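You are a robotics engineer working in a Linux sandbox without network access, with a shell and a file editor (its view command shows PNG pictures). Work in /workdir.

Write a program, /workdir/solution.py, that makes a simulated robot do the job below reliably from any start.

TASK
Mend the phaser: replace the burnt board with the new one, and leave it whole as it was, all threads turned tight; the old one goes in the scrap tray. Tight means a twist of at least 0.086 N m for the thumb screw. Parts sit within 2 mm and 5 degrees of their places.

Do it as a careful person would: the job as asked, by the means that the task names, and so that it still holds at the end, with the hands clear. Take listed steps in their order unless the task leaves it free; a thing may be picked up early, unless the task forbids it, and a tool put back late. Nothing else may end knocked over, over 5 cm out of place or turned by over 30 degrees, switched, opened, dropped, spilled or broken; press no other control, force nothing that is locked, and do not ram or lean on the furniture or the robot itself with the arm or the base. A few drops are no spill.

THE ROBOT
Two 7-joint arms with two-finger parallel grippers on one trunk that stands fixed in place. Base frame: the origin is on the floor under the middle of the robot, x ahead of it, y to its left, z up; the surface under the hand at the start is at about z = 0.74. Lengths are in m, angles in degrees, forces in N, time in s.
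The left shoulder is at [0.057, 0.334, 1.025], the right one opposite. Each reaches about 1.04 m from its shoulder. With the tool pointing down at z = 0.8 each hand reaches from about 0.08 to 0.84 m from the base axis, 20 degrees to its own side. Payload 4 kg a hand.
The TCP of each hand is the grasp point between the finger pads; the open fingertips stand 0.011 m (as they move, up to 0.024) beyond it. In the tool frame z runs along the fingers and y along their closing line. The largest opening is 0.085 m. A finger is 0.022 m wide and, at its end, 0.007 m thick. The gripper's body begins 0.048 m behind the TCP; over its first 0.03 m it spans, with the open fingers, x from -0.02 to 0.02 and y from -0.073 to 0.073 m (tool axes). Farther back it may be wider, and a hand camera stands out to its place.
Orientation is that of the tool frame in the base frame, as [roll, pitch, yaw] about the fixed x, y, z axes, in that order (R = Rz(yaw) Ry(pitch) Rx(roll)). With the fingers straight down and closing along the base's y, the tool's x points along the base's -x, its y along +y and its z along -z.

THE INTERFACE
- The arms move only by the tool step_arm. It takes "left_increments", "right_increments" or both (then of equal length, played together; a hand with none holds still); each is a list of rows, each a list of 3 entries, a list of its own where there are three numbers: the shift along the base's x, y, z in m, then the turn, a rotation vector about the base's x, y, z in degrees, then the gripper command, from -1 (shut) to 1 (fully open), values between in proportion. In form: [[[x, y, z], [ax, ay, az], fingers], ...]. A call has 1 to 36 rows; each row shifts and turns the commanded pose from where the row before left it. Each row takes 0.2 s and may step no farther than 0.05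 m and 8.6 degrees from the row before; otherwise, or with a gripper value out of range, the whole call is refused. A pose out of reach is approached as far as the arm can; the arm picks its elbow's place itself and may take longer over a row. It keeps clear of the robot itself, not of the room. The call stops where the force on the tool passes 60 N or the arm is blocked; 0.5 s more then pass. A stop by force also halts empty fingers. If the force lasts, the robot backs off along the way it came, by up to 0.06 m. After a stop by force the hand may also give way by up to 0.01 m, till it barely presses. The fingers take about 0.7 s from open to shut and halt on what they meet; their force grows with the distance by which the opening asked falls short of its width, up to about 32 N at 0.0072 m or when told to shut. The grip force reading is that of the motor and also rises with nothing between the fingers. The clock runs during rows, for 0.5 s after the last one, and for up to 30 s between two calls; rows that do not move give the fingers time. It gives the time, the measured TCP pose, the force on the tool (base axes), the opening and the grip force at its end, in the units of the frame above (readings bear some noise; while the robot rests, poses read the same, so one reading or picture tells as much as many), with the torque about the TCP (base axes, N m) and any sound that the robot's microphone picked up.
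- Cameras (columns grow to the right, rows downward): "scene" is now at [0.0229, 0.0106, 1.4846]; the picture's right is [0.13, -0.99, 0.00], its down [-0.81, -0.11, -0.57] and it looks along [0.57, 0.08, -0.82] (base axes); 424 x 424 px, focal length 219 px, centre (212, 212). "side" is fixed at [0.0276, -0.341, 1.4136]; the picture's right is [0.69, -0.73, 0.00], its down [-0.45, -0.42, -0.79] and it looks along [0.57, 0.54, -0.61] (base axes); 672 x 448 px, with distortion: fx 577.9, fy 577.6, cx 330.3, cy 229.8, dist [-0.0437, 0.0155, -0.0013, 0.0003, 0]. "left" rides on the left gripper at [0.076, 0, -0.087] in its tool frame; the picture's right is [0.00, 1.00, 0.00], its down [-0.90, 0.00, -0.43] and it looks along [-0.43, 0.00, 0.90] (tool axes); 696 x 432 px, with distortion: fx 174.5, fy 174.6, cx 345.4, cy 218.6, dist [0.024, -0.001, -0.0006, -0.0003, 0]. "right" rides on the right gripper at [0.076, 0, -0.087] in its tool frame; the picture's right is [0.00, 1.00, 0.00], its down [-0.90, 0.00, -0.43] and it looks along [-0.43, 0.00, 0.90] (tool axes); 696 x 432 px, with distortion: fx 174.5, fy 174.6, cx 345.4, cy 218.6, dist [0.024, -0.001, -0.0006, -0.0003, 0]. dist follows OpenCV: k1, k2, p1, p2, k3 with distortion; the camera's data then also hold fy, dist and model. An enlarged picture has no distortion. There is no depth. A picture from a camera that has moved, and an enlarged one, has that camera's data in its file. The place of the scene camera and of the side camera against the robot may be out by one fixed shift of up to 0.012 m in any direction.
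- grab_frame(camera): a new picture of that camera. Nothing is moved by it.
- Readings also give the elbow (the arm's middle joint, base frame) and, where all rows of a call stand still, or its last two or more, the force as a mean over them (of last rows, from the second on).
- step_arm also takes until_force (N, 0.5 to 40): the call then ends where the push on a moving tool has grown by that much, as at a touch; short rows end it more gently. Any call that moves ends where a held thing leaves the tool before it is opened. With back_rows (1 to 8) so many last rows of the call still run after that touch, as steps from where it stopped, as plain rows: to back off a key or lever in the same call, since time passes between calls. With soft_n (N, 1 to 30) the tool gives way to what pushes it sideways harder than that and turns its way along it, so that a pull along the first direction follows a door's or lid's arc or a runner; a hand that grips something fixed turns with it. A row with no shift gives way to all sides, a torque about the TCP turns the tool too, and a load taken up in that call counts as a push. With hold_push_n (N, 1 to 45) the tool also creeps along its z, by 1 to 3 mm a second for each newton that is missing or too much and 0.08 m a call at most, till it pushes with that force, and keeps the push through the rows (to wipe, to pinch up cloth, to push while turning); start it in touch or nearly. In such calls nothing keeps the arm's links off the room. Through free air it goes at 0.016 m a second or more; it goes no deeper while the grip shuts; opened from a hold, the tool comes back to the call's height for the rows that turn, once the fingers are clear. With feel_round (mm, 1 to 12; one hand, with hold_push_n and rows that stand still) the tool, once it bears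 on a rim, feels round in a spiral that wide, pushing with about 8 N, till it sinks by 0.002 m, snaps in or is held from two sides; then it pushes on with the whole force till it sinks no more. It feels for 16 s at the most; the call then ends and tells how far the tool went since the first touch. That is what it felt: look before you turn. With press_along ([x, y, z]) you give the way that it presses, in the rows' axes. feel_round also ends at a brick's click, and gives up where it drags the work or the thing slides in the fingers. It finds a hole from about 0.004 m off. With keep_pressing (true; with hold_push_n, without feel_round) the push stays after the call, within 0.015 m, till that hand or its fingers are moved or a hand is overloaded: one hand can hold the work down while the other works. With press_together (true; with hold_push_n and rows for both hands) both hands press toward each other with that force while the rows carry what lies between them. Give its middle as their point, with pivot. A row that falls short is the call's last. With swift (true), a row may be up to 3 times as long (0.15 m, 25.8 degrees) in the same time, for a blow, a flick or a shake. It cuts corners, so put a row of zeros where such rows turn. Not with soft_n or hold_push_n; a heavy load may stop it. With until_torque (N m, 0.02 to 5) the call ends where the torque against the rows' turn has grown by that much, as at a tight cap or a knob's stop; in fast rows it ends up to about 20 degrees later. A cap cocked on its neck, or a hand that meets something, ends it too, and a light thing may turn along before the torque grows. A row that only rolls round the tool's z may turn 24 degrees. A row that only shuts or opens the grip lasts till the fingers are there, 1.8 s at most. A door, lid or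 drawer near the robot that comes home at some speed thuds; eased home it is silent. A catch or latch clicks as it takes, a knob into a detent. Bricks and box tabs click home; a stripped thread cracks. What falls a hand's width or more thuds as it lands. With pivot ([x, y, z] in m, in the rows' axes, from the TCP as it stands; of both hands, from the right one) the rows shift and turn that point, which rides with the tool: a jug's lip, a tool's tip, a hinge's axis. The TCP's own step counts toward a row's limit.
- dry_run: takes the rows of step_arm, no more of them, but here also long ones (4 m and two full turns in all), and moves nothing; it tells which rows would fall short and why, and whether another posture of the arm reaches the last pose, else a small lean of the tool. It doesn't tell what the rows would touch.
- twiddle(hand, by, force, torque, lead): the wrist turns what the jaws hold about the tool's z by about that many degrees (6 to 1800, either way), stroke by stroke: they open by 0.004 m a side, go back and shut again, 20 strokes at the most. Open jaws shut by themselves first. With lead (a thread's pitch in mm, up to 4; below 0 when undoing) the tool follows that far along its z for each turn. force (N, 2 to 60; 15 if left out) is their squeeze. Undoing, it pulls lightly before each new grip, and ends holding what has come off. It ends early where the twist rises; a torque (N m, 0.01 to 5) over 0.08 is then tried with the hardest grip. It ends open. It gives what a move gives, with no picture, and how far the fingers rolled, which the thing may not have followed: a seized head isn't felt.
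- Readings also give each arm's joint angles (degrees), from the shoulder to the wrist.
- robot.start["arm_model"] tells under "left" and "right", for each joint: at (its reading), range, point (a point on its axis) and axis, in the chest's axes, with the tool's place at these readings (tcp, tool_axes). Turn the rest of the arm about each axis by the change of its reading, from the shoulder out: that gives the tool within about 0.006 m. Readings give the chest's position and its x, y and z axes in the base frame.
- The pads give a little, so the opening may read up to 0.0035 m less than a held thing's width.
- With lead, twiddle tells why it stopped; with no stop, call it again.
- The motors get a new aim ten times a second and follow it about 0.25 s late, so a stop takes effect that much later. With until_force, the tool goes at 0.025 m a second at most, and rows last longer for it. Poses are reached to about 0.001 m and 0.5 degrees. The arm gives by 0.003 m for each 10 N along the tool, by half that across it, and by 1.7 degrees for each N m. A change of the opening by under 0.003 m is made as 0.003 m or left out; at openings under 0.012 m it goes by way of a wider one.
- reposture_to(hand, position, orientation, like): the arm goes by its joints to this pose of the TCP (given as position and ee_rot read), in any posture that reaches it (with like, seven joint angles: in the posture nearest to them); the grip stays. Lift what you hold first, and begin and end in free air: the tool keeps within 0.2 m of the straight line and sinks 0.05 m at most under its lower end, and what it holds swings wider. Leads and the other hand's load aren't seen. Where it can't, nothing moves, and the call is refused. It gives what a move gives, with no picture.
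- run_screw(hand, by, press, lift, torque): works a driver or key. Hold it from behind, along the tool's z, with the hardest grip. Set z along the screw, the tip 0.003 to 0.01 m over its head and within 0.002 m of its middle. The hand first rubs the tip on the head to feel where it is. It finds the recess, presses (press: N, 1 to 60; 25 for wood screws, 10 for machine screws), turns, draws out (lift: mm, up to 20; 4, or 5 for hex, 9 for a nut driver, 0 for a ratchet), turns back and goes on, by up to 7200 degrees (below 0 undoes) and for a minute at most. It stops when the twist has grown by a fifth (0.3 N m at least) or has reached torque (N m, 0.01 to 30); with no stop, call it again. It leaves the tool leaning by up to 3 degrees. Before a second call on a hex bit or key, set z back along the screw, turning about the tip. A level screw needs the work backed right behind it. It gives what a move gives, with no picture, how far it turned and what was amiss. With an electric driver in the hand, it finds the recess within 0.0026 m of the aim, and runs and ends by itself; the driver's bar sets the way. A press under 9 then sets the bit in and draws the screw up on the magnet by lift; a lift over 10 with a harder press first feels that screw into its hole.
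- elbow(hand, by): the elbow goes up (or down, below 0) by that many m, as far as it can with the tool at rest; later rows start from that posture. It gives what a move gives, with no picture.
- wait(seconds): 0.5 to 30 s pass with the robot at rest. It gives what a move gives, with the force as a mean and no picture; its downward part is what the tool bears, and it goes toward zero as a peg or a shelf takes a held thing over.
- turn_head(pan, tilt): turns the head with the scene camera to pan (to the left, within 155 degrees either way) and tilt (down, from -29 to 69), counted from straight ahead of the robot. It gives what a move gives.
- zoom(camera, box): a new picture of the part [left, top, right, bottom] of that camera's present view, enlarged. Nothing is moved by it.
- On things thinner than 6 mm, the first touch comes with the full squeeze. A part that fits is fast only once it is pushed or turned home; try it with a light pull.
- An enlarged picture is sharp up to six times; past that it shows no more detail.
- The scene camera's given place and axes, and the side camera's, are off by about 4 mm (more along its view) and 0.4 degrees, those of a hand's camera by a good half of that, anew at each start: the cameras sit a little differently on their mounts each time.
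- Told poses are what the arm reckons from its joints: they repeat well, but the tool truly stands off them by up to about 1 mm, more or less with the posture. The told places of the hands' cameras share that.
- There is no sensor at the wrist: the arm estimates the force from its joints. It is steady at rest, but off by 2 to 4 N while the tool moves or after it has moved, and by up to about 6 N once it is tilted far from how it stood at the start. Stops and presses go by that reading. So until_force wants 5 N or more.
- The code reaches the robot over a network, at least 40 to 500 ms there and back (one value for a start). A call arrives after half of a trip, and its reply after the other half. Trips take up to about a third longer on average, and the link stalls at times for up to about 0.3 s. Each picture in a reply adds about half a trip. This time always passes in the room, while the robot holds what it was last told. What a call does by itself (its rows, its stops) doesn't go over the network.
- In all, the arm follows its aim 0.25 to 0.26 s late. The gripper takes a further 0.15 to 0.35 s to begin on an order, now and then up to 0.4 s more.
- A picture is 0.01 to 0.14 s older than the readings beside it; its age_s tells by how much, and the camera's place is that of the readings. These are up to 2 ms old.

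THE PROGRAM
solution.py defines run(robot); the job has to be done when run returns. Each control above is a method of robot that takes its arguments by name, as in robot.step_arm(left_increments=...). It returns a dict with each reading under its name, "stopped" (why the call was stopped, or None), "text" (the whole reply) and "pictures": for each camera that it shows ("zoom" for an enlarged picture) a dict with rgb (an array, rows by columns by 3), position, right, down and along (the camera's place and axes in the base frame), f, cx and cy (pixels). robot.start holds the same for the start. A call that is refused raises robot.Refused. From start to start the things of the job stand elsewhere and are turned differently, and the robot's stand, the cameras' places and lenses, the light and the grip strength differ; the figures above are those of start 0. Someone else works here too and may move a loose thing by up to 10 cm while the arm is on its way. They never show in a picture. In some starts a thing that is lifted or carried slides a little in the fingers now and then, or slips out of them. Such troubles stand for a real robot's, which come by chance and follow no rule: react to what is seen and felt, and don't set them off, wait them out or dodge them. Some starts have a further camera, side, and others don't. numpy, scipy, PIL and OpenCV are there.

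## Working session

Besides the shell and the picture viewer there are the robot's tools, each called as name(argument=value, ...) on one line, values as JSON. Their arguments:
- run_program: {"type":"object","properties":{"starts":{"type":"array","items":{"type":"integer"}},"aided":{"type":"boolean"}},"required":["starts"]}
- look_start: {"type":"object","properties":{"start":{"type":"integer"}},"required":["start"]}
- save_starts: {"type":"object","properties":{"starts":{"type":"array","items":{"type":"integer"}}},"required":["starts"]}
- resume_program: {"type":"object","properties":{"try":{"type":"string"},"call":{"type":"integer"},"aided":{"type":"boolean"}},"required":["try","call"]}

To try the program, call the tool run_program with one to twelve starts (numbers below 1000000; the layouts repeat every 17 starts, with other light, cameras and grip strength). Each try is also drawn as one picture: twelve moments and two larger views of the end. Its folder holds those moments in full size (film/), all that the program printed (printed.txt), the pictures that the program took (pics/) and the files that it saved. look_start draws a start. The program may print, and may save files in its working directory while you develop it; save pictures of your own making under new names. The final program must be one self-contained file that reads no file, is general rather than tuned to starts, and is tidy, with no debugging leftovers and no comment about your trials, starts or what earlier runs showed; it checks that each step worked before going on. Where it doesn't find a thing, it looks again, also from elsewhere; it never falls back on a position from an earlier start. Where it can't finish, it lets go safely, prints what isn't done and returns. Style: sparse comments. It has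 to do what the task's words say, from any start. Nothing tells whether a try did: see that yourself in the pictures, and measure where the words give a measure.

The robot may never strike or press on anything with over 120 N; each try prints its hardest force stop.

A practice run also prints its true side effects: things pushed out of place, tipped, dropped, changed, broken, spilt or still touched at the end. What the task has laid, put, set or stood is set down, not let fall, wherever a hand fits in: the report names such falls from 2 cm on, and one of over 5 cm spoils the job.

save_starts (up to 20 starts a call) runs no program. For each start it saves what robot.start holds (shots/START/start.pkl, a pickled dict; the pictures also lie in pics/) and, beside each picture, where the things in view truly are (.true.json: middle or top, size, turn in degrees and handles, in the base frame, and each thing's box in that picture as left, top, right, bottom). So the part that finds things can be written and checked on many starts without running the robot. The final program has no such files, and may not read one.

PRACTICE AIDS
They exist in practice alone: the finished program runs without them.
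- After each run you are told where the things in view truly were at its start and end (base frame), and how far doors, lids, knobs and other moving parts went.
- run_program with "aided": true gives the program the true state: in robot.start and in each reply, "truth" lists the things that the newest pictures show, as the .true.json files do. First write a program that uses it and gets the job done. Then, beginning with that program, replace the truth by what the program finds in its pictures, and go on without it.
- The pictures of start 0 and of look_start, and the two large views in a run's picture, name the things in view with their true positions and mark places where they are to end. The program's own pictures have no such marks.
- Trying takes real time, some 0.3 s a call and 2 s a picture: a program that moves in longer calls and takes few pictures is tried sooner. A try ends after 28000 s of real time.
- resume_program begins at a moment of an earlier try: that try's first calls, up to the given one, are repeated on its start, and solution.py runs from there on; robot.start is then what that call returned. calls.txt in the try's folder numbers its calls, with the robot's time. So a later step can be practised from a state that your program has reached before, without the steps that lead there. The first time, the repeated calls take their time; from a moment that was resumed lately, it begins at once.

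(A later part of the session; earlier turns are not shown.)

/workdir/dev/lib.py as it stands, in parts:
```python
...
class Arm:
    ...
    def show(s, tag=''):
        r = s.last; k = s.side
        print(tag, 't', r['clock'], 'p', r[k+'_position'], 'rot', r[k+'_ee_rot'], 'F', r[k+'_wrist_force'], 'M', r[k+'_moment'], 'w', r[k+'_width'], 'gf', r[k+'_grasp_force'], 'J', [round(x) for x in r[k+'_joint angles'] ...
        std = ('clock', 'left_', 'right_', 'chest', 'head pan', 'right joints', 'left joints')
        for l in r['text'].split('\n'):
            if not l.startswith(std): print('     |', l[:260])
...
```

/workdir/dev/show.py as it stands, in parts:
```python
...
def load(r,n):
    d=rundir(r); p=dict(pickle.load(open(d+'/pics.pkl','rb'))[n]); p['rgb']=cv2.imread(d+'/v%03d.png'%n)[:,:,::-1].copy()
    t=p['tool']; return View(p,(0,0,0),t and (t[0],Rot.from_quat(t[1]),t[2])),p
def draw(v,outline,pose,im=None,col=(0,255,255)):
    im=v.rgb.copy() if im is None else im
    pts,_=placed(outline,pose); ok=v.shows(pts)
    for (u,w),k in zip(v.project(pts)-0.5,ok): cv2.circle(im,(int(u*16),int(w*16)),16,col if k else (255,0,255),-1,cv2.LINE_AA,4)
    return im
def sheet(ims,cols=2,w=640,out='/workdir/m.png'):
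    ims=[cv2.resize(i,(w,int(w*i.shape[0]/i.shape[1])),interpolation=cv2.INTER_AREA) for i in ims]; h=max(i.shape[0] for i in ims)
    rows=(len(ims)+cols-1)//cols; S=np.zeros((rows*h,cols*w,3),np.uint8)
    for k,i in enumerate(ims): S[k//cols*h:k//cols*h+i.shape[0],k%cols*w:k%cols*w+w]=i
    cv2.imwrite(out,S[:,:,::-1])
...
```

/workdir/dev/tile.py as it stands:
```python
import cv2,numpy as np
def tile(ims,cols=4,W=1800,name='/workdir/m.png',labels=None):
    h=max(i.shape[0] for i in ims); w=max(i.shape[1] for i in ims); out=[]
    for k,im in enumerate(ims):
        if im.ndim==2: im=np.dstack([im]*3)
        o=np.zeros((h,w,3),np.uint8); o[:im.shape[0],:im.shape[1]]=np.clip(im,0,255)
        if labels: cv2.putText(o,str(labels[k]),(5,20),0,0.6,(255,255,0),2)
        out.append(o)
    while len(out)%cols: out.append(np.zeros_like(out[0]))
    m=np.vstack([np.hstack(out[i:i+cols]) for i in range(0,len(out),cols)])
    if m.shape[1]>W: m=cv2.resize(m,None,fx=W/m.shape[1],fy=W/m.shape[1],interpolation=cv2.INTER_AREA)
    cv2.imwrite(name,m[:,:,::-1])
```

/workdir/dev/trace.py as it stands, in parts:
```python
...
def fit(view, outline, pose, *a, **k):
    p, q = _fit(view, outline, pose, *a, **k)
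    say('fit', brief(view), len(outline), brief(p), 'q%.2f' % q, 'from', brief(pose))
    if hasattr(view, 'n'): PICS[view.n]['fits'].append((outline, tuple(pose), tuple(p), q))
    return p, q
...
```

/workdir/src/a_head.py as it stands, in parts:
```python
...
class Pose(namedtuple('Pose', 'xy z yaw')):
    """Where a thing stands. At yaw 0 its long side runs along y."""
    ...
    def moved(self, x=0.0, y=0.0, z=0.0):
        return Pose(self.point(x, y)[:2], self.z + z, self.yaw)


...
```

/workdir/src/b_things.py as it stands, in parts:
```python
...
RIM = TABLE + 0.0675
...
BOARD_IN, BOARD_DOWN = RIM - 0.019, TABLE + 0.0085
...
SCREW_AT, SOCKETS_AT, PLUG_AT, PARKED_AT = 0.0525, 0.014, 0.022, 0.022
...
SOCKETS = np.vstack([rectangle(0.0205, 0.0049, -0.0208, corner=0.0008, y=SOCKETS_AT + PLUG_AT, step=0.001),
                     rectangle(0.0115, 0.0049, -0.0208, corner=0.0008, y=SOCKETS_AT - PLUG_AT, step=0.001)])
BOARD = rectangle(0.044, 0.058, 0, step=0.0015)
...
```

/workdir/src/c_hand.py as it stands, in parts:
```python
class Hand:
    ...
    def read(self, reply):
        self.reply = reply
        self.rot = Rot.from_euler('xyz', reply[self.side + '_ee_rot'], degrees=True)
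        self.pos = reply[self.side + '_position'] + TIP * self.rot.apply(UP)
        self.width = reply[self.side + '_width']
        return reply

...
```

```bash
cd /workdir && cat src/d_job.py
```

```text
# grip: the fingertips' height over the thing's own; hang: how far it reaches below that height
Grasp = namedtuple('Grasp', 'opening width grip hang radius measure')
BY_HEAD = Grasp(0.027, 0.0165, 0.002, SHANK, 0.01, measure_head)
BY_PAD = Grasp(0.06, 0.044, 0.002, 0.0065, 0.066, measure_near(PLATE.outline))
BY_CAP = Grasp(0.028, 0.018, 0.0035, 0.0085, 0.037, measure_near(BOARD))
STROKE = 270.0
SEARCH = [np.zeros(2)] + [turned(angle) @ [radius, 0] for radius in (0.001, 0.002) for angle in (0, 180, 90, 270)]
TORQUE = 0.15


class Job:
    def __init__(self, robot):
        self.robot = robot
        self.right, self.left = self.hands = Hand(robot, 'right'), Hand(robot, 'left')
        self.pedal = None
        self.seen = {}

    # Moving about

    def park(self, hand):
        home = np.array([0.36, 0.36 * hand.sign, 1.03])
        if np.linalg.norm(hand.aim - home) > 0.01:
            if hand.aim[2] < RIM + 0.04:
                hand.move(at(hand.aim, RIM + 0.04))
            hand.roll(0)
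            hand.move(home, 0, (0, 0), step=0.045)

    def travel(self, hand, goal, yaw=None, lean=None, hang=0.0, radius=0.05):
        """Cross the table low, rising only over the pedal, and stop above a goal."""
        self.park(self.left if hand is self.right else self.right)
        start, yaw0, lean0 = hand.aim.copy(), hand.yaw, hand.lean
        yaw, lean = yaw0 if yaw is None else yaw, lean0 if lean is None else np.asarray(lean, float)
        pace = 0.02 if hand.held else 0.035
        count = int(np.ceil(max(np.linalg.norm(goal - start) / pace, (abs(yaw - yaw0) + np.linalg.norm(lean - lean0)) / 8, 1)))
        t = np.linspace(0, 1, count + 1)[:, None]
        path = start + t * (goal - start)
        local = np.abs((path[:, :2] - self.pedal.xy) @ turned(self.pedal.yaw)) - [0.05, 0.08]
        floor = hang + np.where(np.linalg.norm(np.maximum(local, 0), axis=1) < radius, RIM + 0.022, TABLE + 0.04)
        gaps = np.linalg.norm(path[:, None, :2] - path[None, :, :2], axis=-1)
        path[:, 2] = np.maximum(path[:, 2], (floor - np.maximum(gaps - pace, 0)).max(1))
        rows = hand.rows(path[0], step=0.01) if path[0, 2] > start[2] + 0.001 else []
        for point, share in zip(path[1:], t[1:, 0]):
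            rows += hand.rows(point, yaw0 + share * (yaw - yaw0), lean0 + share * (lean - lean0), step=0.045, turn=8.4)
        hand.go(rows)

    def hover(self, hand, point, yaw=0.0):
        if abs(yaw - hand.yaw) > 40:
            hand.move(at(hand.aim, max(hand.aim[2], TABLE + 0.06)))
            hand.roll(yaw)
        self.travel(hand, point, yaw, hand.lean_for(point))

    def nearer(self, *points):
        """The hand that reaches all of these points with the least lean."""
        return min(self.hands, key=lambda hand: max(np.linalg.norm(hand.lean_for(point)) for point in points))

    # Looking

    def overview(self, point=(0.55, 0.0), half=0.42):
        """An enlarged picture from the head, with both arms out of its way."""
        for hand in self.hands:
            self.park(hand)
        self.robot.turn_head(pan=float(np.degrees(np.arctan2(point[1], point[0]))), tilt=50)
        wide = View(self.robot.grab_frame(camera='scene')['pictures']['scene'])
        return View(self.robot.zoom(camera='scene', box=wide.box(at(point, TABLE), half))['pictures']['zoom'])

    def find(self, thing, guess, within=0.45):
        """Search from the head, then with it turned, then from the hands."""
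        def views():
            yield self.overview()
            yield self.overview(guess.xy, 0.25)
            for side in (1, -1):
                yield self.overview((0.55, 0.25 * side), 0.3)
            for hand in self.hands:
                hand.move([0.45, 0.12 * hand.sign, 1.03])
                yield hand.look(at(guess.xy, TABLE), 0.4)
                self.park(hand)

        for view in views():
            pose = spot(view, thing, guess, within)
            if pose and (self.pedal is None or pose.xy[0] < self.pedal.xy[0] + 0.19):
                self.seen[thing.name] = pose
                return pose
        raise Stuck(f"the {thing.name} can't be found")

    def locate(self, hand, thing, guess=None):
        """Hover over a thing and measure it, following it if it has been moved."""
        guess = guess or self.seen[thing.name]
        for attempt in range(6):
            aside = turned(120 * attempt) @ [-0.025, 0] * (attempt > 1)
            self.hover(hand, at(guess.xy + aside, guess.z + 0.07))
            view = hand.look(guess.point(), thing.half)
            pose = measure(view, thing, guess, 0)
            if pose and thing is NEW_BOARD:
                pose = long_end(view, pose)
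            if pose and apart(pose.xy, guess.xy) < 0.02:
                self.seen[thing.name] = pose
                return pose
            guess = pose or spot(hand.look(), thing, guess, 0.14) or self.find(thing, guess)
        raise Stuck(f"the {thing.name} can't be made out")

    def calibrate(self, hand):
        """Learn the hand's own errors: its height by touch, its camera's place by seeing the pedal from opposite sides."""
        for attempt in range(3):
            hand.grip(0.085)
            self.hover(hand, at(self.pedal.xy, PLATE_ON + 0.075 + 0.01 * attempt))
            views, poses = [], []
            for yaw in (hand.sign * (180 - 30 * attempt), 0):
                hand.roll(yaw)
                views.append(hand.look(at(self.pedal.xy, PLATE_ON), 0.085))
                poses.append(measure(views[-1], PEDAL, self.pedal._replace(z=PLATE_ON), 0.008))
            if all(poses):
                hand.camera_shift += camera_error(views, CLOSED, poses, PLATE_ON)
                pedal = self.locate(hand, PEDAL, self.pedal._replace(z=PLATE_ON))
                return pedal._replace(z=RIM)
        raise Stuck("the pedal can't be made out")

    def probe(self, hand, point, force=6):
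        """How far above a point the shut fingers meet something."""
        hand.grip(0)
        self.travel(hand, point + 0.012 * UP, lean=hand.lean_for(point + 0.012 * UP))
        hand.touch(point[2] - 0.003 - 0.0003 * force, force)
        height = hand.pos[2] - 0.011 * np.sin(np.radians(np.linalg.norm(hand.lean))) - point[2]
        hand.move(hand.aim + 0.02 * UP)
        return height

    def see_case(self, hand):
        """Measure the open pedal from above."""
        for attempt in range(3):
            self.hover(hand, self.pedal.point(0.012 * attempt, SOCKETS_AT / 2, 0.07))
            view = hand.look(self.pedal.point(), 0.08)
            pose, share = fit(view, CASE, self.pedal, 0.004, 3)
            if share > 0.5:
                self.pedal = pose
                return view
        raise Stuck("the open pedal can't be made out")

    def free_spot(self, hands, radius):
        """The bare piece of table nearest to the pedal that these hands reach."""
        plan = Plan(self.overview(), self.pedal.xy, 0.45, TABLE, 0.004)
        distance = np.linalg.norm(plan.grid[..., :2] - self.pedal.xy, axis=-1)
        before = plan.grid[..., 0] < self.pedal.xy[0]
        colour = np.dstack([plan.warm / 0.09, plan.yellow / 0.09, plan.light / 0.45])
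        table = np.median(colour[plan.seen & before & (distance > 0.1) & (distance < 0.2)], axis=0)
        bare = plan.seen & (np.abs(colour - table).max(-1) < 1) & (np.abs(plan.light - cv2.medianBlur(plan.light, 5)) < 0.15)
        room = cv2.distanceTransform(np.pad(bare, 1).astype(np.uint8), cv2.DIST_L2, 5)[1:-1, 1:-1] * plan.cell
        fits = before & (room > radius + 0.025)
        for point in plan.grid[fits][np.argsort(distance[fits])]:
            if point[0] > 0.3 and all(hand.reaches(point + 0.1 * UP) for hand in hands):
                return point[:2]
        raise Stuck('there is no free place on the table')

    # Handling

    def pick(self, hand, pose, grasp, yaw, lean):
        """Grip a thing that has just been measured; tells whether it is held."""
        hand.grip(grasp.opening)
        hand.roll(yaw)
        hand.move(pose.point(z=grasp.grip + 0.022), yaw, lean)
        if not hand.touch(pose.z + grasp.grip, 8, 0.004) and grasp.measure(hand.look(pose.point(), 0.05), pose):
            hand.settle(pose.point(z=grasp.grip))
            hand.grip(0)
            if abs(hand.width - grasp.width) < 0.003:
                hand.hold(pose)
                return True
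            hand.grip(grasp.opening)
        hand.move(pose.point(z=grasp.grip + 0.03))
        return False

    def carry(self, hand, grasp, pose, above):
        goal, yaw, lean = hand.grip_for(pose)
        self.travel(hand, goal + above * UP, yaw, lean, grasp.grip + grasp.hang, grasp.radius)
        if hand.aim[2] > goal[2] + above + 0.002:
            hand.move(goal + above * UP, step=0.01)

    def check_grip(self, hand, grasp):
        """See where the held thing sits in the fingers now; tells whether it could be seen."""
        view = hand.look(hand.carried().point(), 0.05)
        pose = grasp.measure(view, hand.carried())
        if pose:
            hand.hold(pose)
        return pose is not None

    def insert(self, hand, pose, depth, push, slack):
        """Lower the held part into its seat, trying round about if it catches; tells whether it got there."""
        goal, yaw, lean = hand.grip_for(pose)
        hand.move(goal + (depth + 0.004) * UP, yaw, lean, step=0.01)
        for offset in SEARCH:
            hand.settle(goal + at(offset, depth + 0.002))
            hand.touch(goal[2] - 0.002 - 0.0003 * push, push)
            if hand.pos[2] < goal[2] + slack:
                return True
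            hand.move(at(hand.aim, goal[2] + depth + 0.003))
        return False

    def release(self, hand, grasp):
        hand.grip(grasp.opening)
        hand.move(hand.aim + 0.025 * UP)

    def set_down(self, hand, grasp, pose):
        """Carry the held thing to a place and let go of it where it stands."""
        self.carry(hand, grasp, pose, 0.012)
        hand.touch(hand.grip_for(pose)[0][2] - 0.008)
        standing = hand.carried()._replace(z=pose.z)
        self.release(hand, grasp)
        return standing

    def patiently(self, step, *arguments):
        """Repeat a step, which looks afresh each time, until it reports success."""
        for _ in range(6):
            try:
                if step(*arguments):
                    return
            except Lost:
                for hand in self.hands:
                    if hand.opening == 0:
                        hand.grip(0.04)
        raise Stuck('it failed time and again')

    # The screws

    def screw_hand(self, side):
        return self.nearer(self.pedal.point(0, side * SCREW_AT, 0.025))

    def see_head(self, hand, guess, lean):
        """Measure a standing screw from just above it, or give None."""
        hand.grip(BY_HEAD.opening)
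        hand.roll(0)
        self.travel(hand, guess.point(z=0.036), 0, lean)
        return measure_head(hand.look(guess.point(z=0.012), 0.04), guess)

    def strokes(self, hand, count, way):
        """Spin a loose screw, clockwise from above if way is 1, following its thread."""
        ends = sorted((0, hand.sign * STROKE), reverse=way > 0)
        for _ in range(count):
            rows = hand.grip_row(BY_HEAD.opening) + hand.roll_rows(ends[0]) + [hand.row()] + hand.grip_row(0)
            hand.go(rows + hand.roll_rows(ends[1], -way * PITCH * STROKE / 360))

    def undo_screw(self, side):
        hand, seat = self.screw_hand(side), self.pedal.moved(0, side * SCREW_AT)._replace(z=PLATE_ON)
        lean = hand.lean_for(seat.point(z=0.02))
        screw = self.see_head(hand, seat, lean)
        if not screw or not self.pick(hand, screw, BY_HEAD, 0, lean):
            return False
        hand.held = None
        self.strokes(hand, 8, -1)
        for _ in range(4):
            if 'come off' in hand.twiddle(by=-720, lead=-PITCH * 1000):
                hand.opening = 0
                hand.hold(Pose(hand.pos[:2], hand.pos[2] - BY_HEAD.grip, 0))
                return True
        raise Stuck("a thumb screw doesn't come out")

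    def park_screw(self, side):
        hand = self.screw_hand(side)
        hand.move(hand.aim + 0.012 * UP, step=0.004)
        hand.roll(0)
        hand.hold(hand.carried()._replace(yaw=0))
        for _ in range(4):
            block = self.seen[BLOCK.name]
            self.carry(hand, BY_HEAD, block.moved(0, side * PARKED_AT)._replace(yaw=0), 0.045)
            found = measure(hand.look(block.point(), BLOCK.half), BLOCK, block, 0)
            self.seen[BLOCK.name] = found or spot(hand.look(), BLOCK, block, 0.14) or block
            if found and apart(found.xy, block.xy) < 0.02:
                self.check_grip(hand, BY_HEAD)
                if self.insert(hand, found.moved(0, side * PARKED_AT)._replace(yaw=0), SHANK, 6, 0.003):
                    self.release(hand, BY_HEAD)
                    return True
        raise Stuck("a thumb screw doesn't go into the block")

    def start_screw(self, side):
        hand = self.screw_hand(side)
        lean = hand.lean_for(self.pedal.point(0, side * SCREW_AT, 0.023))
        block = self.locate(hand, BLOCK)
        screw = self.see_head(hand, block.moved(0, side * PARKED_AT)._replace(z=BLOCK_TOP, yaw=0), lean)
        if not screw or not self.pick(hand, screw, BY_HEAD, 0, lean):
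            return False
        seat = self.pedal.moved(0, side * SCREW_AT)._replace(z=PLATE_ON, yaw=0)
        self.carry(hand, BY_HEAD, seat, 0.03)
        hole, share = fit(hand.look(seat.point(z=0.015), 0.04), circle(0.00255, 0), seat, 0.003, 0)
        self.check_grip(hand, BY_HEAD)
        if share > 0.5 and self.insert(hand, hole.moved(z=0.0045), 0.0045, 6, 0.002):
            self.seen['hole'] = hole
            hand.held = None
            return True
        raise Stuck("a thumb screw doesn't go into its hole")

    def tighten_screw(self, side):
        hand, hole = self.screw_hand(side), self.seen['hole']
        lean = hand.lean_for(hole.point(z=0.02))
        hand.grip(BY_HEAD.opening)
        hand.move(lean=lean)
        hand.settle(hole.point(z=0.0045 + BY_HEAD.grip))
        self.strokes(hand, 7, 1)
        for _ in range(4):
            if 'torque asked' in hand.twiddle(by=900, lead=PITCH * 1000, torque=TORQUE):
                self.release(hand, BY_HEAD)
                self.probe(hand, hole.point(z=HEAD_TOP))
                return True
        raise Stuck("a thumb screw doesn't tighten")

    # The plate

    def plate_hand(self):
        return self.nearer(self.pedal.point(z=0.04))

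    def pick_plate(self):
        hand = self.plate_hand()
        hand.grip(0.085)
        plate = self.locate(hand, PLATE)
        lean = hand.lean_for(self.pedal.point(z=0.03), turned(self.pedal.yaw)[:, 1])
        yaw = hand.yaw_for(plate.yaw, 180)
        return self.pick(hand, plate, BY_PAD, yaw, turned(yaw - self.pedal.yaw) @ lean)

    def take_plate_off(self):
        hand = self.plate_hand()
        place = Pose(self.free_spot([hand], BY_PAD.radius), PLATE_DOWN, self.pedal.yaw)
        self.seen[PLATE.name] = self.pedal._replace(z=PLATE_ON)
        if not self.pick_plate():
            return False
        self.seen[PLATE.name] = self.set_down(hand, BY_PAD, place)
        return True

    def put_plate_on(self):
        hand = self.plate_hand()
        self.see_case(hand)
        if not self.pick_plate():
            return False
        seat = self.pedal._replace(z=PLATE_ON)
        self.carry(hand, BY_PAD, seat, 0.012)
        self.check_grip(hand, BY_PAD)
        if not self.insert(hand, seat, 0.0025, 6, 0.001):
            raise Stuck('plate')
        self.release(hand, BY_PAD)
        self.probe(hand, seat.point(z=PAD_TOP))
        hand.grip(0.085)
        self.seen[PLATE.name] = seat
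        plate = self.locate(hand, PLATE)
        self.pedal = plate._replace(z=RIM)
        return True

    # The boards

    def brace(self):
        """Press the pedal down with the left fingers on its rim, so that it stays in its jig."""
        hand, end = self.left, turned(self.pedal.yaw)[:, 1]
        yaw, lean = self.pedal.yaw + 90, -60 * turned(self.pedal.yaw)[:, 0]
        press = self.pedal.point(0, 0.047) + attitude(yaw, lean).apply([0.011, 0, 0.003])
        hand.opening = 0.049
        hand.move(press + at(0.08 * end, 0.07), yaw, lean, step=0.04)
        hand.move(press + 0.01 * UP, step=0.02)
        if not hand.touch(press[2] - 0.006):
            raise Stuck("the pedal's rim isn't felt")
        hand.move(hand.aim - 0.004 * UP)

    def unbrace(self):
        self.left.move(self.left.aim + 0.012 * UP)
        self.left.move(self.left.aim + at(0.08 * turned(self.pedal.yaw)[:, 1], 0.06))
        self.left.move([0.36, 0.36, 1.03], 0, (0, 0), step=0.045)

    def pull_burnt_board(self):
        hand = self.right
        hand.grip(0.085)
        view = self.see_case(hand)
        board, share = fit(view, BOARD, self.pedal.moved(0, SOCKETS_AT, BOARD_IN - RIM))
        if share < 0.4:
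            return False
        lean = hand.lean_for(board.point(z=0.05), turned(board.yaw)[:, 1])
        if not self.pick(hand, board, BY_CAP, board.yaw, lean):
            return False
        self.brace()
        try:
            hand.move(hand.aim + 0.016 * UP, step=0.002)
        finally:
            self.unbrace()
        return True

    def scrap_burnt_board(self):
        hand = self.right
        for _ in range(4):
            tray = self.seen[TRAY.name]
            self.carry(hand, BY_CAP, tray._replace(z=TRAY_FLOOR + BY_CAP.hang), 0.04)
            found = spot(hand.look(), TRAY, tray, 0.14)
            self.seen[TRAY.name] = found or tray
            if found and apart(found.xy, tray.xy) < 0.015:
                self.set_down(hand, BY_CAP, found._replace(z=TRAY_FLOOR + BY_CAP.hang))
                return True
        raise Stuck("the scrap tray can't be made out")

    def board_grips(self, hand, board, seat):
        """The ways in which a hand can take the board from where it lies to a seat: cost, yaw and lean."""
        for flip in (0, 180):
            start, end = hand.yaw_for(board.yaw + flip), hand.yaw_for(seat.yaw + flip)
            for angle in sorted(np.arange(-12, 12.1, 0.5), key=abs) if None not in (start, end) else ():
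                first, last = angle * turned(start)[:, 1], angle * turned(end)[:, 1]
                if hand.reaches(board.point(z=0.05), first) and hand.reaches(seat.point(z=0.055), last):
                    yield abs(angle) + abs(start) / 400 + abs(end) / 200, start, first
                    break

    def fit_new_board(self):
        board, seat = self.seen[NEW_BOARD.name], self.pedal.moved(0, SOCKETS_AT, BOARD_IN - RIM)
        hand = self.nearer(board.point(z=0.05), seat.point(z=0.055))
        hand.grip(0.05)
        self.see_case(hand)
        board = self.locate(hand, NEW_BOARD)
        seat = self.pedal.moved(0, SOCKETS_AT, BOARD_IN - RIM)
        _, yaw, lean = min(self.board_grips(hand, board, seat), key=lambda way: way[0])
        if not self.pick(hand, board, BY_CAP, yaw, lean):
            return False
        self.carry(hand, BY_CAP, seat, 0.035)
        self.check_grip(hand, BY_CAP)
        if not self.insert(hand, seat, 0.007, 24, 0.002):
            raise Stuck('board')
        self.release(hand, BY_CAP)
        self.probe(hand, seat.point(z=CAP_TOP), 24)
        hand.grip(0.085)
        return True

    # The whole job

    def look_round(self):
        self.pedal = self.find(PEDAL, Pose(np.array([0.4, 0.0]), PLATE_ON, 0))._replace(z=RIM)
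        view = self.overview()
        for thing, z in ((BLOCK, BLOCK_TOP), (TRAY, TRAY_FLOOR), (NEW_BOARD, BOARD_DOWN)):
            guess = self.pedal._replace(z=z)
            self.seen[thing.name] = spot(view, thing, guess, 0.45) or self.find(thing, guess)
        for hand in (self.left, self.right):
            self.pedal = self.calibrate(hand)
        return True

    def steps(self):
        yield 'find the parts', self.look_round
        for side in (-1, 1):
            yield 'undo a screw', self.undo_screw, side
            yield 'park a screw', self.park_screw, side
        yield 'take the plate off', self.take_plate_off
        yield 'pull the burnt board', self.pull_burnt_board
        yield 'scrap the burnt board', self.scrap_burnt_board
        yield 'fit the new board', self.fit_new_board
        yield 'put the plate on', self.put_plate_on
        for side in (1, -1):
            yield 'start a screw', self.start_screw, side
            yield 'tighten a screw', self.tighten_screw, side


def run(robot):
    job = Job(robot)
    for name, step, *arguments in job.steps():
        job.patiently(step, *arguments)
    for hand in job.hands:
        job.park(hand)
```

```bash
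cd /workdir && for f in dev/build.py dev/trace.py dev/lg.sh dev/show.py dev/ed.py dev/x_lost.py dev/x_ins.py; do echo "=== $f"; cat $f; done
```

```text
=== dev/build.py
# build.py [final] | [resume RUN STEP] [stop N] [extra FILE]
import sys,pickle,glob
a=sys.argv[1:]; s=''.join(open(f'/workdir/src/{f}.py').read() for f in ('a_head','b_see','b_things','c_hand','d_job'))
if 'final' not in a:
    s+=open('/workdir/dev/trace.py').read()
    if 'resume' in a:
        i=a.index('resume'); d=glob.glob('/workdir/runs/'+a[i+1]+'*')[0]; r=pickle.load(open(d+'/saved.pkl','rb'))[int(a[i+2])]
        s+='RESUME = %r\n'%r; print('resume',d.split('/')[-1],'call',r['calls'])
    if 'stop' in a: s+='STOP = %s\n'%a[a.index('stop')+1]
    if 'extra' in a: s+=open(a[a.index('extra')+1]).read()
open('/workdir/solution.py','w').write(s); compile(s,'solution.py','exec')
=== dev/trace.py


# ---- development tracing
import pickle, functools, traceback, sys
np.set_printoptions(precision=1, suppress=True, linewidth=250)
LOG = open('log.txt', 'w'); DEPTH = [0]; STATE = dict(clock=0, truth=[], n=0, calls=0); PICS = []
def say(*a):
    print('%5.0f #%d' % (STATE['clock'], STATE['calls']), ' ' * DEPTH[0], *a, file=LOG, flush=True)
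def brief(x):
    if isinstance(x, Pose): return '<%.1f %.1f %.1f y%.1f>' % (*x.xy * 1000, x.z * 1000, x.yaw)
    if isinstance(x, Hand): return x.side[0].upper()
    if isinstance(x, Thing): return x.name
    if isinstance(x, View): return 'v%s' % getattr(x, 'n', '?')
    if isinstance(x, (Grasp, Job)): return ''
    if isinstance(x, np.ndarray): return '' if x.ndim > 1 else '[' + ' '.join('%.4f' % v for v in x) + ']'
    if isinstance(x, (tuple, list)): return '(' + ' '.join(brief(v) for v in x[:6]) + ')'
    if isinstance(x, float): return '%.4g' % x
    if callable(x): return getattr(x, '__name__', '')
    return str(x)
def tr():
    return '; '.join('%s %s y%.0f t%.0f' % (t['name'].split()[0], ' '.join('%.0f' % (c * 1000) for c in t['centre']), t['yaw'] + 90, t.get('tilt', 0)) for t in STATE['truth']
        if 'centre' in t and t['name'] in ('back plate', 'new board', 'burnt board', 'thumb screw', 'phaser pedal', 'screw block'))
class Spy:
    def __init__(s, robot): s.r = robot; s.Refused = robot.Refused; s.start = robot.start
    def __getattr__(s, name):
        def call(**k):
            r = getattr(s.r, name)(**k); STATE['calls'] += 1
            STATE['clock'] = r.get('clock', STATE['clock'])
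            if r.get('pictures') and 'truth' in r: STATE['truth'] = r['truth']['things'] if isinstance(r['truth'], dict) else r['truth']
            if name == 'zoom' and STATE['calls'] < 10: say('zoom keys', list(r))
            opts = {a: b for a, b in k.items() if 'increments' not in a}
            if name == 'twiddle' or (name == 'step_arm' and (opts or r.get('stopped') or r.get('heard'))):
                side = k.get('hand') or ('left' if 'left_increments' in k else 'right')
                std = ('clock', 'left_', 'right_', 'chest', 'head pan', 'right joints', 'left joints')
                extra = ' | '.join(l[:60] if 'changed by as much' in l else l[:330] for l in r['text'].split('\n') if not l.startswith(std))
                say('*', side[0], opts, np.array(r[side + '_position']) * 1000 - [0, 0, 24], r[side + '_ee_rot'], 'F', r[side + '_wrist_force'], 'w', r[side + '_width'], extra)
            return r
        return call
def traced(f, name, quiet=False):
    @functools.wraps(f)
    def g(*a, **k):
        if not quiet: say(name, *[brief(x) for x in a])
        DEPTH[0] += 1
        try: r = f(*a, **k)
        except Lost: say('LOST in', name); raise
        finally: DEPTH[0] -= 1
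        if quiet: say(name, *[brief(x) for x in a], '->', brief(r))
        elif r is not None: say('->', brief(r))
        return r
    return g
for _n, _f in list(vars(Job).items()):
    if callable(_f) and _n not in ('__init__', 'park', 'travel', 'hover', 'nearer', 'steps', 'screw_hand', 'plate_hand', 'board_grips', 'overview', 'patiently', 'release', 'carry'): setattr(Job, _n, traced(_f, _n))
_fit = fit
def fit(view, outline, pose, *a, **k):
    p, q = _fit(view, outline, pose, *a, **k)
    say('fit', brief(view), len(outline), brief(p), 'q%.2f' % q, 'from', brief(pose))
    if hasattr(view, 'n'): PICS[view.n]['fits'].append((outline, tuple(pose), tuple(p), q))
    return p, q
_mh = measure_head
def measure_head(view, guess, *a):
    p = _mh(view, guess, *a); say('head', brief(view), brief(p), 'from', brief(guess))
    if p and hasattr(view, 'n'): PICS[view.n]['fits'].append((circle(0.0074, HEAD_TOP), tuple(guess), tuple(p), 1))
    return p
BY_HEAD = BY_HEAD._replace(measure=measure_head)
spot = traced(spot, 'spot', True); camera_error = traced(camera_error, 'camera_error', True)
def keep(v):
    v.n = len(PICS); cv2.imwrite('v%03d.png' % v.n, v.rgb[:, :, ::-1])
    PICS.append(dict(position=v.position, right=v.axes[0], down=v.axes[1], along=v.axes[2], f=v.focal[0], fy=v.focal[1], cx=v.centre[0], cy=v.centre[1], dist=v.dist,
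        tool=v.tool and (v.tool[0], v.tool[1].as_quat(), v.tool[2]), truth=STATE['truth'], fits=[]))
    if STATE['truth']: say('   T v%d' % v.n, tr())
    return v
_look, _over, _settle = Hand.look, Job.overview, Hand.settle
Hand.look = lambda s, *a, **k: keep(_look(s, *a, **k))
Job.overview = lambda s, *a, **k: keep(_over(s, *a, **k))
def settle(s, p):
    _settle(s, p); say('settled', (s.pos - p) * 1000, 'lean', s.lean, 'yaw %.1f' % s.yaw, 'J', [round(x) for x in s.reply[s.side + '_joint angles']])
Hand.settle = settle
SAVED = {}
def snapshot(job):
    return dict(job={k: v for k, v in vars(job).items() if k not in ('robot', 'hands', 'left', 'right')},
        hands=[{k: v for k, v in vars(h).items() if k not in ('robot', 'wide', 'reply')} for h in job.hands])
def plain(x):
    if isinstance(x, Pose): return ('Pose', [x.xy.tolist(), float(x.z), float(x.yaw)])
    if isinstance(x, Rot): return ('Rot', x.as_quat().tolist())
    if isinstance(x, np.ndarray): return ('arr', x.tolist())
    if isinstance(x, dict): return ('dict', [(k, plain(v)) for k, v in x.items()])
    if isinstance(x, (tuple, list)): return (type(x).__name__ if type(x) in (tuple, list) else 'tuple', [plain(v) for v in x])
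    if isinstance(x, (np.floating, np.integer, np.bool_)): return ('raw', x.item())
    return ('raw', x if x is None or isinstance(x, (int, float, str, bool)) else None)
def unplain(p):
    k, v = p
    return {'Pose': lambda: Pose(np.array(v[0]), v[1], v[2]), 'Rot': lambda: Rot.from_quat(v), 'arr': lambda: np.array(v), 'dict': lambda: {a: unplain(b) for a, b in v},
        'tuple': lambda: tuple(map(unplain, v)), 'list': lambda: list(map(unplain, v)), 'raw': lambda: v}[k]()
_steps = Job.steps
RESUME = None; STOP = None
def steps(job):
    if RESUME:
        st = unplain(RESUME['state']); vars(job).update(st['job']); STATE['calls'] += RESUME['calls']
        for h, d in zip(job.hands, st['hands']): vars(h).update(d)
    for i, s in enumerate(_steps(job)):
        if RESUME and i < RESUME['step']: continue
        if STOP is not None and i >= STOP: return
        SAVED[i] = dict(step=i, calls=STATE['calls'], state=plain(snapshot(job)))
        say('=== STEP', i, s[0]); yield s
Job.steps = steps
_run = run
def run(robot):
    try: _run(Spy(robot)); print('ran through at %.0f s' % STATE['clock'])
    except Exception as e:
        say(traceback.format_exc()); print('EXC', repr(e)[:200])
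    finally:
        pickle.dump(PICS, open('pics.pkl', 'wb')); pickle.dump(SAVED, open('saved.pkl', 'wb'))
=== dev/lg.sh
#!/bin/bash
# lg.sh RUN [from-step] : short log
awk -v s="${2:-0}" '/=== STEP/{split($0,a,"STEP "); on=(a[2]+0>=s)} on' /workdir/runs/$1/log.txt | grep -v -E '   T v|spot v|-> True$|^ *[0-9]+ #[0-9]+ +-> (<|v)|(see_head|check_grip|locate|pick_plate|brace|see_case|strokes) ' | sed -e 's/stopped in row [0-9]* ([a-z]* hand): the force on the tool chang.*/STOP/' -e "s/{'until_force': \([0-9]*\)}/uf\1/" -e 's/  */ /g' | cut -c1-${3:-210}
=== dev/show.py
# show.py RUN n n n ... : views with their fits
import sys,pickle,glob; sys.path.insert(0,'/workdir/dev')
from tile import *
for f in ('a_head','b_see','b_things'): exec(open(f'/workdir/src/{f}.py').read())
np.set_printoptions(precision=2,suppress=True,linewidth=200)
def rundir(r): return glob.glob('/workdir/runs/'+r)[0] if glob.glob('/workdir/runs/'+r) else glob.glob('/workdir/runs/'+r+'*')[0]
def load(r,n):
    d=rundir(r); p=dict(pickle.load(open(d+'/pics.pkl','rb'))[n]); p['rgb']=cv2.imread(d+'/v%03d.png'%n)[:,:,::-1].copy()
    t=p['tool']; return View(p,(0,0,0),t and (t[0],Rot.from_quat(t[1]),t[2])),p
def draw(v,outline,pose,im=None,col=(0,255,255)):
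    im=v.rgb.copy() if im is None else im
    pts,_=placed(outline,pose); ok=v.shows(pts)
    for (u,w),k in zip(v.project(pts)-0.5,ok): cv2.circle(im,(int(u*16),int(w*16)),16,col if k else (255,0,255),-1,cv2.LINE_AA,4)
    return im
def sheet(ims,cols=2,w=640,out='/workdir/m.png'):
    ims=[cv2.resize(i,(w,int(w*i.shape[0]/i.shape[1])),interpolation=cv2.INTER_AREA) for i in ims]; h=max(i.shape[0] for i in ims)
    rows=(len(ims)+cols-1)//cols; S=np.zeros((rows*h,cols*w,3),np.uint8)
    for k,i in enumerate(ims): S[k//cols*h:k//cols*h+i.shape[0],k%cols*w:k%cols*w+w]=i
    cv2.imwrite(out,S[:,:,::-1])
if __name__=='__main__':
    ims=[]; r=None; cols=2
    for a in sys.argv[1:]:
        if a.startswith('c'): cols=int(a[1:]); continue
        if '_' in a: r=a; continue
        v,p=load(r,int(a)); im=v.rgb.copy()
        for o,g,f,q in p['fits']: draw(v,o,Pose(*f),im)
        cv2.putText(im,'%s v%s'%(r,a),(5,20),0,0.6,(255,255,0),2); ims.append(im)
    sheet(ims,cols,1280//cols)
=== dev/ed.py
import re
A,S,T,H,J=['/workdir/src/%s.py'%f for f in ('a_head','b_see','b_things','c_hand','d_job')]
def sub(f,a,b,all=False):
    s=open(f).read(); assert a in s,(f,a); assert all or s.count(a)==1,('many',a); open(f,'w').write(s.replace(a,b))
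def repl(f,name,new):
    s=open(f).read()
    m=re.search(r'^    def %s\(.*?(?=\n\n    def |\n\n    # |\n\n\n|\n\Z)'%name,s,re.S|re.M) or re.search(r'^def %s\(.*?(?=\n\n\n|\n\Z)'%name,s,re.S|re.M); assert m,name
    new=new.strip('\n'); open(f,'w').write(s[:m.start()]+new+s[m.end():] if new else s[:m.start()].rstrip('\n')+s[m.end():])
=== dev/x_lost.py
# on a loss: photograph the scene and stop
def patiently(self, step, *a):
    for _ in range(6):
        try:
            if step(*a): return
        except Lost:
            h = [h for h in self.hands if h.opening == 0][0]
            say('LOST at', h.pos * 1000, h.reply['text'][-300:]); p = h.pos.copy()
            self.robot.wait(seconds=2); h.grip(0.085); h.look(); h.move(at(p, 0.93)); h.look(); h.look(at(p, TABLE), 0.2); self.overview(); self.overview(p[:2], 0.2)
            raise Stuck('lost')
    raise Stuck('often')
Job.patiently = patiently
=== dev/x_ins.py
_ins = Job.insert
def insert(self, hand, pose, depth, push, slack):
    if push < 20: return _ins(self, hand, pose, depth, push, slack)
    goal, yaw, lean = hand.grip_for(pose); E = lambda: np.round((hand.pos - goal) * 1000, 1)
    hand.move(goal + 0.03 * UP, yaw, lean, step=0.01)
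    for mode in ('plain', 'uf', 'plain', 'uf'):
        hand.move(goal + 0.024 * UP); out = [E()]
        for k in range(7):
            r = hand.rows(hand.aim - 0.002 * UP)
            hand.play(r, **({'until_force': 8} if mode == 'uf' else {})); out.append(E())
        hand.read(self.robot.wait(seconds=1.5)); out.append(E())
        say('TRACK', mode, *out)
    for dx, dy in [(x, 0) for x in (-1.5, -1, -0.5, 0, 0.5, 1, 1.5)] + [(-0.5, y) for y in (-1.5, -1, -0.5, 0.5, 1, 1.5)]:
        g = goal + [dx / 1000, dy / 1000, 0]
        hand.move(g + 0.018 * UP)
        for z in (0.014, 0.011, 0.008):
            hand.move(at(hand.aim + (g - hand.pos) * (z < 0.014), goal[2] + z))
        a = E(); hand.play(hand.rows(at(hand.aim, goal[2] + 0.0035), step=0.001) + [hand.row()]); b = E(); F = hand.reply[hand.side + '_wrist_force']
        say('MAP', dx, dy, a, b, F)
        hand.move(at(hand.aim, goal[2] + 0.012))
    for dx, dy in ((1, 0), (-1.2, 0.8), (0, -1)):
        g = goal + [dx / 1000, dy / 1000, 0]
        hand.move(g + 0.012 * UP); hand.move(g + 0.004 * UP, step=0.001); a = E()
        c = hand.aim.copy(); rows = []
        for k in range(24):
            r = 0.002 * min(1, (k + 1) / 10, (23 - k) / 6); rows.append(hand.row(c + at(turned(45 * k) @ [r, 0], 0)))
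        hand.play(rows + [hand.row()]); say('WIGGLE', dx, dy, a, E(), hand.reply[hand.side + '_wrist_force'])
        hand.move(at(hand.aim, goal[2] + 0.012))
    hand.look(pose.point(), 0.06)
    raise Stuck('experiment over')
Job.insert = insert
```

```bash
cd /workdir && ls runs | tail -20 && dev/lg.sh 022_start10 8 | head -60 && grep -n "see_case" -A3 runs/022_start{0,1,6,13,10}/log.txt | grep fit | cut -c1-170
```

```text
019_start9
020_start0
020_start2
021_start0
021_start1
021_start10
021_start13
021_start3
021_start4
022_start0
022_start1
022_start10
022_start13
022_start3
022_start4
022_start6
022_start9
023_start0
023_start10
023_start6
 387 #138 === STEP 8 fit the new board
 387 #138 fit_new_board 
 397 #143 fit v22 244 <701.0 -59.7 807.5 y-0.0> q0.67 from <701.3 -61.6 807.5 y-0.0>
 399 #145 fit v23 130 <715.9 141.9 748.5 y-76.2> q0.81 from <715.7 141.7 748.5 y-76.0>
 399 #145 pick L <715.9 141.9 748.5 y-76.2> 103.8 [-7.2837 -1.7884]
 406 #149 * l uf8 [715.2 144.4 751. ] [-180.0, -7.6, -76.2] F [0.2, -0.7, -0.9] w 0.0283 
 406 #150 fit v24 130 <716.1 142.0 748.5 y-76.3> q0.79 from <715.9 141.9 748.5 y-76.2>
 410 #154 settled [-0.7 -0.7 0. ] lean [-7.3 -1.8] yaw 103.8 J [21, 64, 23, 52, -31, 65, 78]
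 416 #158 fit v25 130 <700.8 -46.2 823.0 y-0.2> q0.82 from <700.4 -45.9 823.0 y-0.0>
 416 #158 insert L <701.0 -45.7 788.5 y-0.0> 0.007 24 0.002
 421 #162 settled [ 0.2 0. -0.3] lean [ 0. -7.5] yaw 180.1 J [41, 71, 42, 31, -37, 78, -22]
 423 #163 * l uf24 [697.1 -46.4 797.2] [-180.0, -8.3, 0.0] F [-9.1, 5.2, 17.0] w 0.0179 
 429 #169 settled [ 0.7 -0.3 -0.8] lean [ 0. -7.5] yaw 180.1 J [41, 71, 42, 30, -36, 79, -22]
 432 #170 * l uf24 [698.5 -46. 798.4] [179.9, -8.3, -0.1] F [-9.7, 4.9, 17.4] w 0.0179 
 438 #176 settled [ 0.3 0. -0.8] lean [ 0. -7.5] yaw 180.1 J [41, 71, 41, 31, -36, 78, -22]
 440 #177 * l uf24 [696.8 -45.7 794.8] [179.9, -8.3, 0.1] F [-4.6, 4.3, 14.5] w 0.0179 
 444 #181 settled [0. 0.2 0. ] lean [ 0. -7.5] yaw 180.1 J [41, 70, 41, 31, -35, 78, -22]
 447 #182 * l uf24 [697.1 -45.3 797.5] [179.8, -8.4, -0.1] F [-6.9, 3.3, 15.4] w 0.0179 
 450 #186 settled [ 0. 0.1 -0.4] lean [ 0. -7.5] yaw 180.1 J [41, 71, 40, 30, -35, 78, -22]
 453 #187 * l uf24 [697.3 -48.4 798.3] [179.9, -8.5, 0.0] F [-6.0, 2.9, 17.3] w 0.0179 
 458 #192 settled [-0.2 0. -0.7] lean [ 0. -7.5] yaw 180.1 J [40, 71, 40, 30, -34, 78, -22]
 460 #193 * l uf24 [700. -46. 798.2] [179.7, -8.5, -0.1] F [-6.7, 2.6, 17.0] w 0.0179 
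 466 #199 settled [ 0.5 -0.3 -0.7] lean [ 0. -7.5] yaw 180.1 J [42, 71, 42, 32, -36, 78, -22]
 469 #200 * l uf24 [696.3 -46.1 794.3] [179.9, -8.3, -0.1] F [-3.4, 2.6, 12.9] w 0.0179 
 475 #206 settled [-0.8 -0.5 -0.4] lean [ 0. -7.5] yaw 180.1 J [41, 70, 41, 32, -36, 78, -21]
 477 #207 * l uf24 [696.8 -45.4 796.3] [179.7, -8.3, -0.1] F [-5.7, 2.4, 14.2] w 0.0179 
 483 #213 settled [ 0.4 0.1 -0.1] lean [ 0. -7.5] yaw 180.1 J [41, 71, 41, 30, -35, 78, -22]
 486 #214 * l uf24 [698.3 -48.9 798. ] [179.8, -8.4, 0.0] F [-6.5, 3.4, 17.9] w 0.0179 
 488 #216 -> False
 488 #216 Traceback (most recent call last):
 File "solution.py", line 1093, in run
 try: _run(Spy(robot)); print('ran through at %.0f s' % STATE['clock'])
 ~~~~^^^^^^^^^^^^
 File "solution.py", line 983, in run
 job.patiently(step, *arguments)
 ~~~~~~~~~~~~~^^^^^^^^^^^^^^^^^^
 File "solution.py", line 1102, in patiently
 if step(*a): return
 ~~~~^^^^
 File "solution.py", line 1029, in g
 try: r = f(*a, **k)
 ~^^^^^^^^^
 File "solution.py", line 947, in fit_new_board
 raise Stuck('board')
<run_path>.Stuck: board

runs/022_start0/log.txt-125-  333 #114    fit v19 244 <551.0 41.3 807.5 y0.1> q0.84 from <550.4 40.8 807.5 y0.0>
runs/022_start0/log.txt-151-  381 #140    fit v22 244 <550.6 39.6 807.5 y0.2> q0.70 from <551.0 41.3 807.5 y0.1>
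runs/022_start0/log.txt-184-  452 #185    fit v26 244 <550.2 40.4 807.5 y-0.0> q0.73 from <550.6 39.6 807.5 y0.2>
runs/022_start1/log.txt-130-  360 #119    fit v21 244 <649.6 -59.7 807.5 y-0.4> q0.76 from <649.8 -59.7 807.5 y-0.0>
runs/022_start1/log.txt-156-  414 #148    fit v24 244 <649.3 -60.2 807.5 y-0.6> q0.80 from <649.6 -59.7 807.5 y-0.4>
runs/022_start1/log.txt-197-  509 #211    fit v28 244 <649.4 -59.7 807.5 y-0.0> q0.79 from <649.3 -60.2 807.5 y-0.6>
runs/022_start6/log.txt-135-  365 #125    fit v23 244 <650.5 40.3 807.5 y0.1> q0.66 from <650.1 39.9 807.5 y0.1>
runs/022_start6/log.txt-147-  375 #133    fit v25 244 <650.2 40.4 807.5 y0.1> q0.75 from <650.5 40.3 807.5 y0.1>
runs/022_start6/log.txt-173-  422 #160    fit v28 244 <650.7 40.0 807.5 y-0.0> q0.86 from <650.2 40.4 807.5 y0.1>
runs/022_start6/log.txt-209-  488 #205    fit v32 244 <650.7 40.5 807.5 y0.0> q0.66 from <650.7 40.0 807.5 y-0.0>
runs/022_start6/log.txt-227-  500 #215    fit v35 244 <650.6 40.5 807.5 y0.0> q0.81 from <650.7 40.5 807.5 y0.0>
runs/022_start13/log.txt-125-  400 #121    fit v19 244 <651.0 89.9 807.5 y0.4> q0.65 from <650.4 89.6 807.5 y0.3>
runs/022_start13/log.txt-151-  459 #150    fit v22 244 <650.1 89.5 807.5 y0.0> q0.77 from <651.0 89.9 807.5 y0.4>
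runs/022_start13/log.txt-184-  528 #193    fit v26 244 <649.7 89.9 807.5 y0.3> q0.72 from <650.1 89.5 807.5 y0.0>
runs/022_start13/log.txt-202-  543 #203    fit v29 244 <649.8 90.0 807.5 y0.3> q0.78 from <649.7 89.9 807.5 y0.3>
runs/022_start10/log.txt-125-  346 #114    fit v19 244 <701.3 -61.6 807.5 y-0.0> q0.65 from <700.2 -60.6 807.5 y-0.0>
runs/022_start10/log.txt-151-  397 #143    fit v22 244 <701.0 -59.7 807.5 y-0.0> q0.67 from <701.3 -61.6 807.5 y-0.0>
```

```bash
cd /workdir && cat > dev/t6.py <<'E'
exec(open('/workdir/dev/show.py').read().split("if __name__")[0])
ims=[]
for r,ns in (('022_start0',(19,22,26)),('022_start1',(21,24,28)),('022_start6',(25,28,32)),('022_start13',(19,22,26)),('022_start10',(19,22))):
    for n in ns:
        v,p=load(r,n); case=Pose(*p['fits'][0][2]); out=[]
        for way in (0,180):
            c=case._replace(yaw=case.yaw+way)
            f,q=fit(v,SOCKETS,c,0.001,0); b,qb=fit(v,BOARD,c.moved(0,SOCKETS_AT,BOARD_IN-RIM))
            out.append('S %.2f %s B %.2f %s'%(q,(f.xy-c.xy)*1000,qb,(b.xy-c.moved(0,SOCKETS_AT).xy)*1000))
        print(r,n,*out)
        if r in('022_start0','022_start13'): ims.append(draw(v,SOCKETS,case))
sheet(ims,3,426)
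E
python dev/t6.py
```

```text
022_start0 19 S 0.00 [-1.15 -0.37] B 0.56 [ 0.86 -0.  ] S 0.20 [ 1.43 -0.56] B 0.30 [ 0.87 -2.47]
022_start0 22 S 0.68 [0.01 0.01] B 0.39 [-2.02 -1.82] S 0.18 [1.38 1.66] B 0.38 [-2.04 -2.6 ]
022_start0 26 S 0.72 [1.1  0.07] B 0.46 [ 0.91 -0.04] S 0.11 [ 1.41 -0.29] B 0.34 [ 0.89 -2.55]
022_start1 21 S 0.00 [ 0.18 -0.33] B 0.46 [ 0.91 -0.05] S 0.22 [ 1.41 -0.46] B 0.38 [ 0.89 -2.53]
022_start1 24 S 0.78 [-0.   -0.05] B 0.35 [-1.87 -1.83] S 0.00 [0.87 1.  ] B 0.32 [-1.89 -2.58]
022_start1 28 S 0.82 [0.29 0.1 ] B 0.53 [-0.06 -0.01] S 0.00 [ 1.35 -0.53] B 0.35 [ 0.72 -2.62]
022_start6 25 S 0.19 [1.23 0.28] B 0.55 [0.97 0.01] S 0.20 [ 1.43 -0.4 ] B 0.40 [ 0.95 -2.74]
022_start6 28 S 0.72 [-0.04  0.03] B 0.35 [-1.81  1.63] S 0.00 [1.42 1.6 ] B 0.34 [-1.84 -2.73]
022_start6 32 S 0.64 [1.02 0.16] B 0.52 [ 0.11 -0.  ] S 0.20 [1.54 0.72] B 0.22 [ 0.48 -2.78]
022_start13 19 S 0.00 [ 0.5  -0.63] B 0.58 [2.1  0.05] S 0.14 [ 0.92 -0.34] B 0.29 [ 2.07 -2.55]
022_start13 22 S 0.69 [-0.06  0.04] B 0.42 [-1.09 -1.74] S 0.00 [1. 1.] B 0.35 [-2.09 -2.49]
022_start13 26 S 0.72 [0.5  0.14] B 0.58 [0.18 0.01] S 0.11 [1.32 0.36] B 0.22 [ 0.54 -2.52]
022_start10 19 S 0.22 [ 0.03 -0.39] B 0.58 [0.07 0.16] S 0.20 [ 1.46 -0.53] B 0.39 [ 0.74 -2.65]
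022_start10 22 S 0.85 [-0.08 -0.03] B 0.42 [-1.99 -1.67] S 0.00 [1. 1.] B 0.32 [-0.67 -2.92]
```

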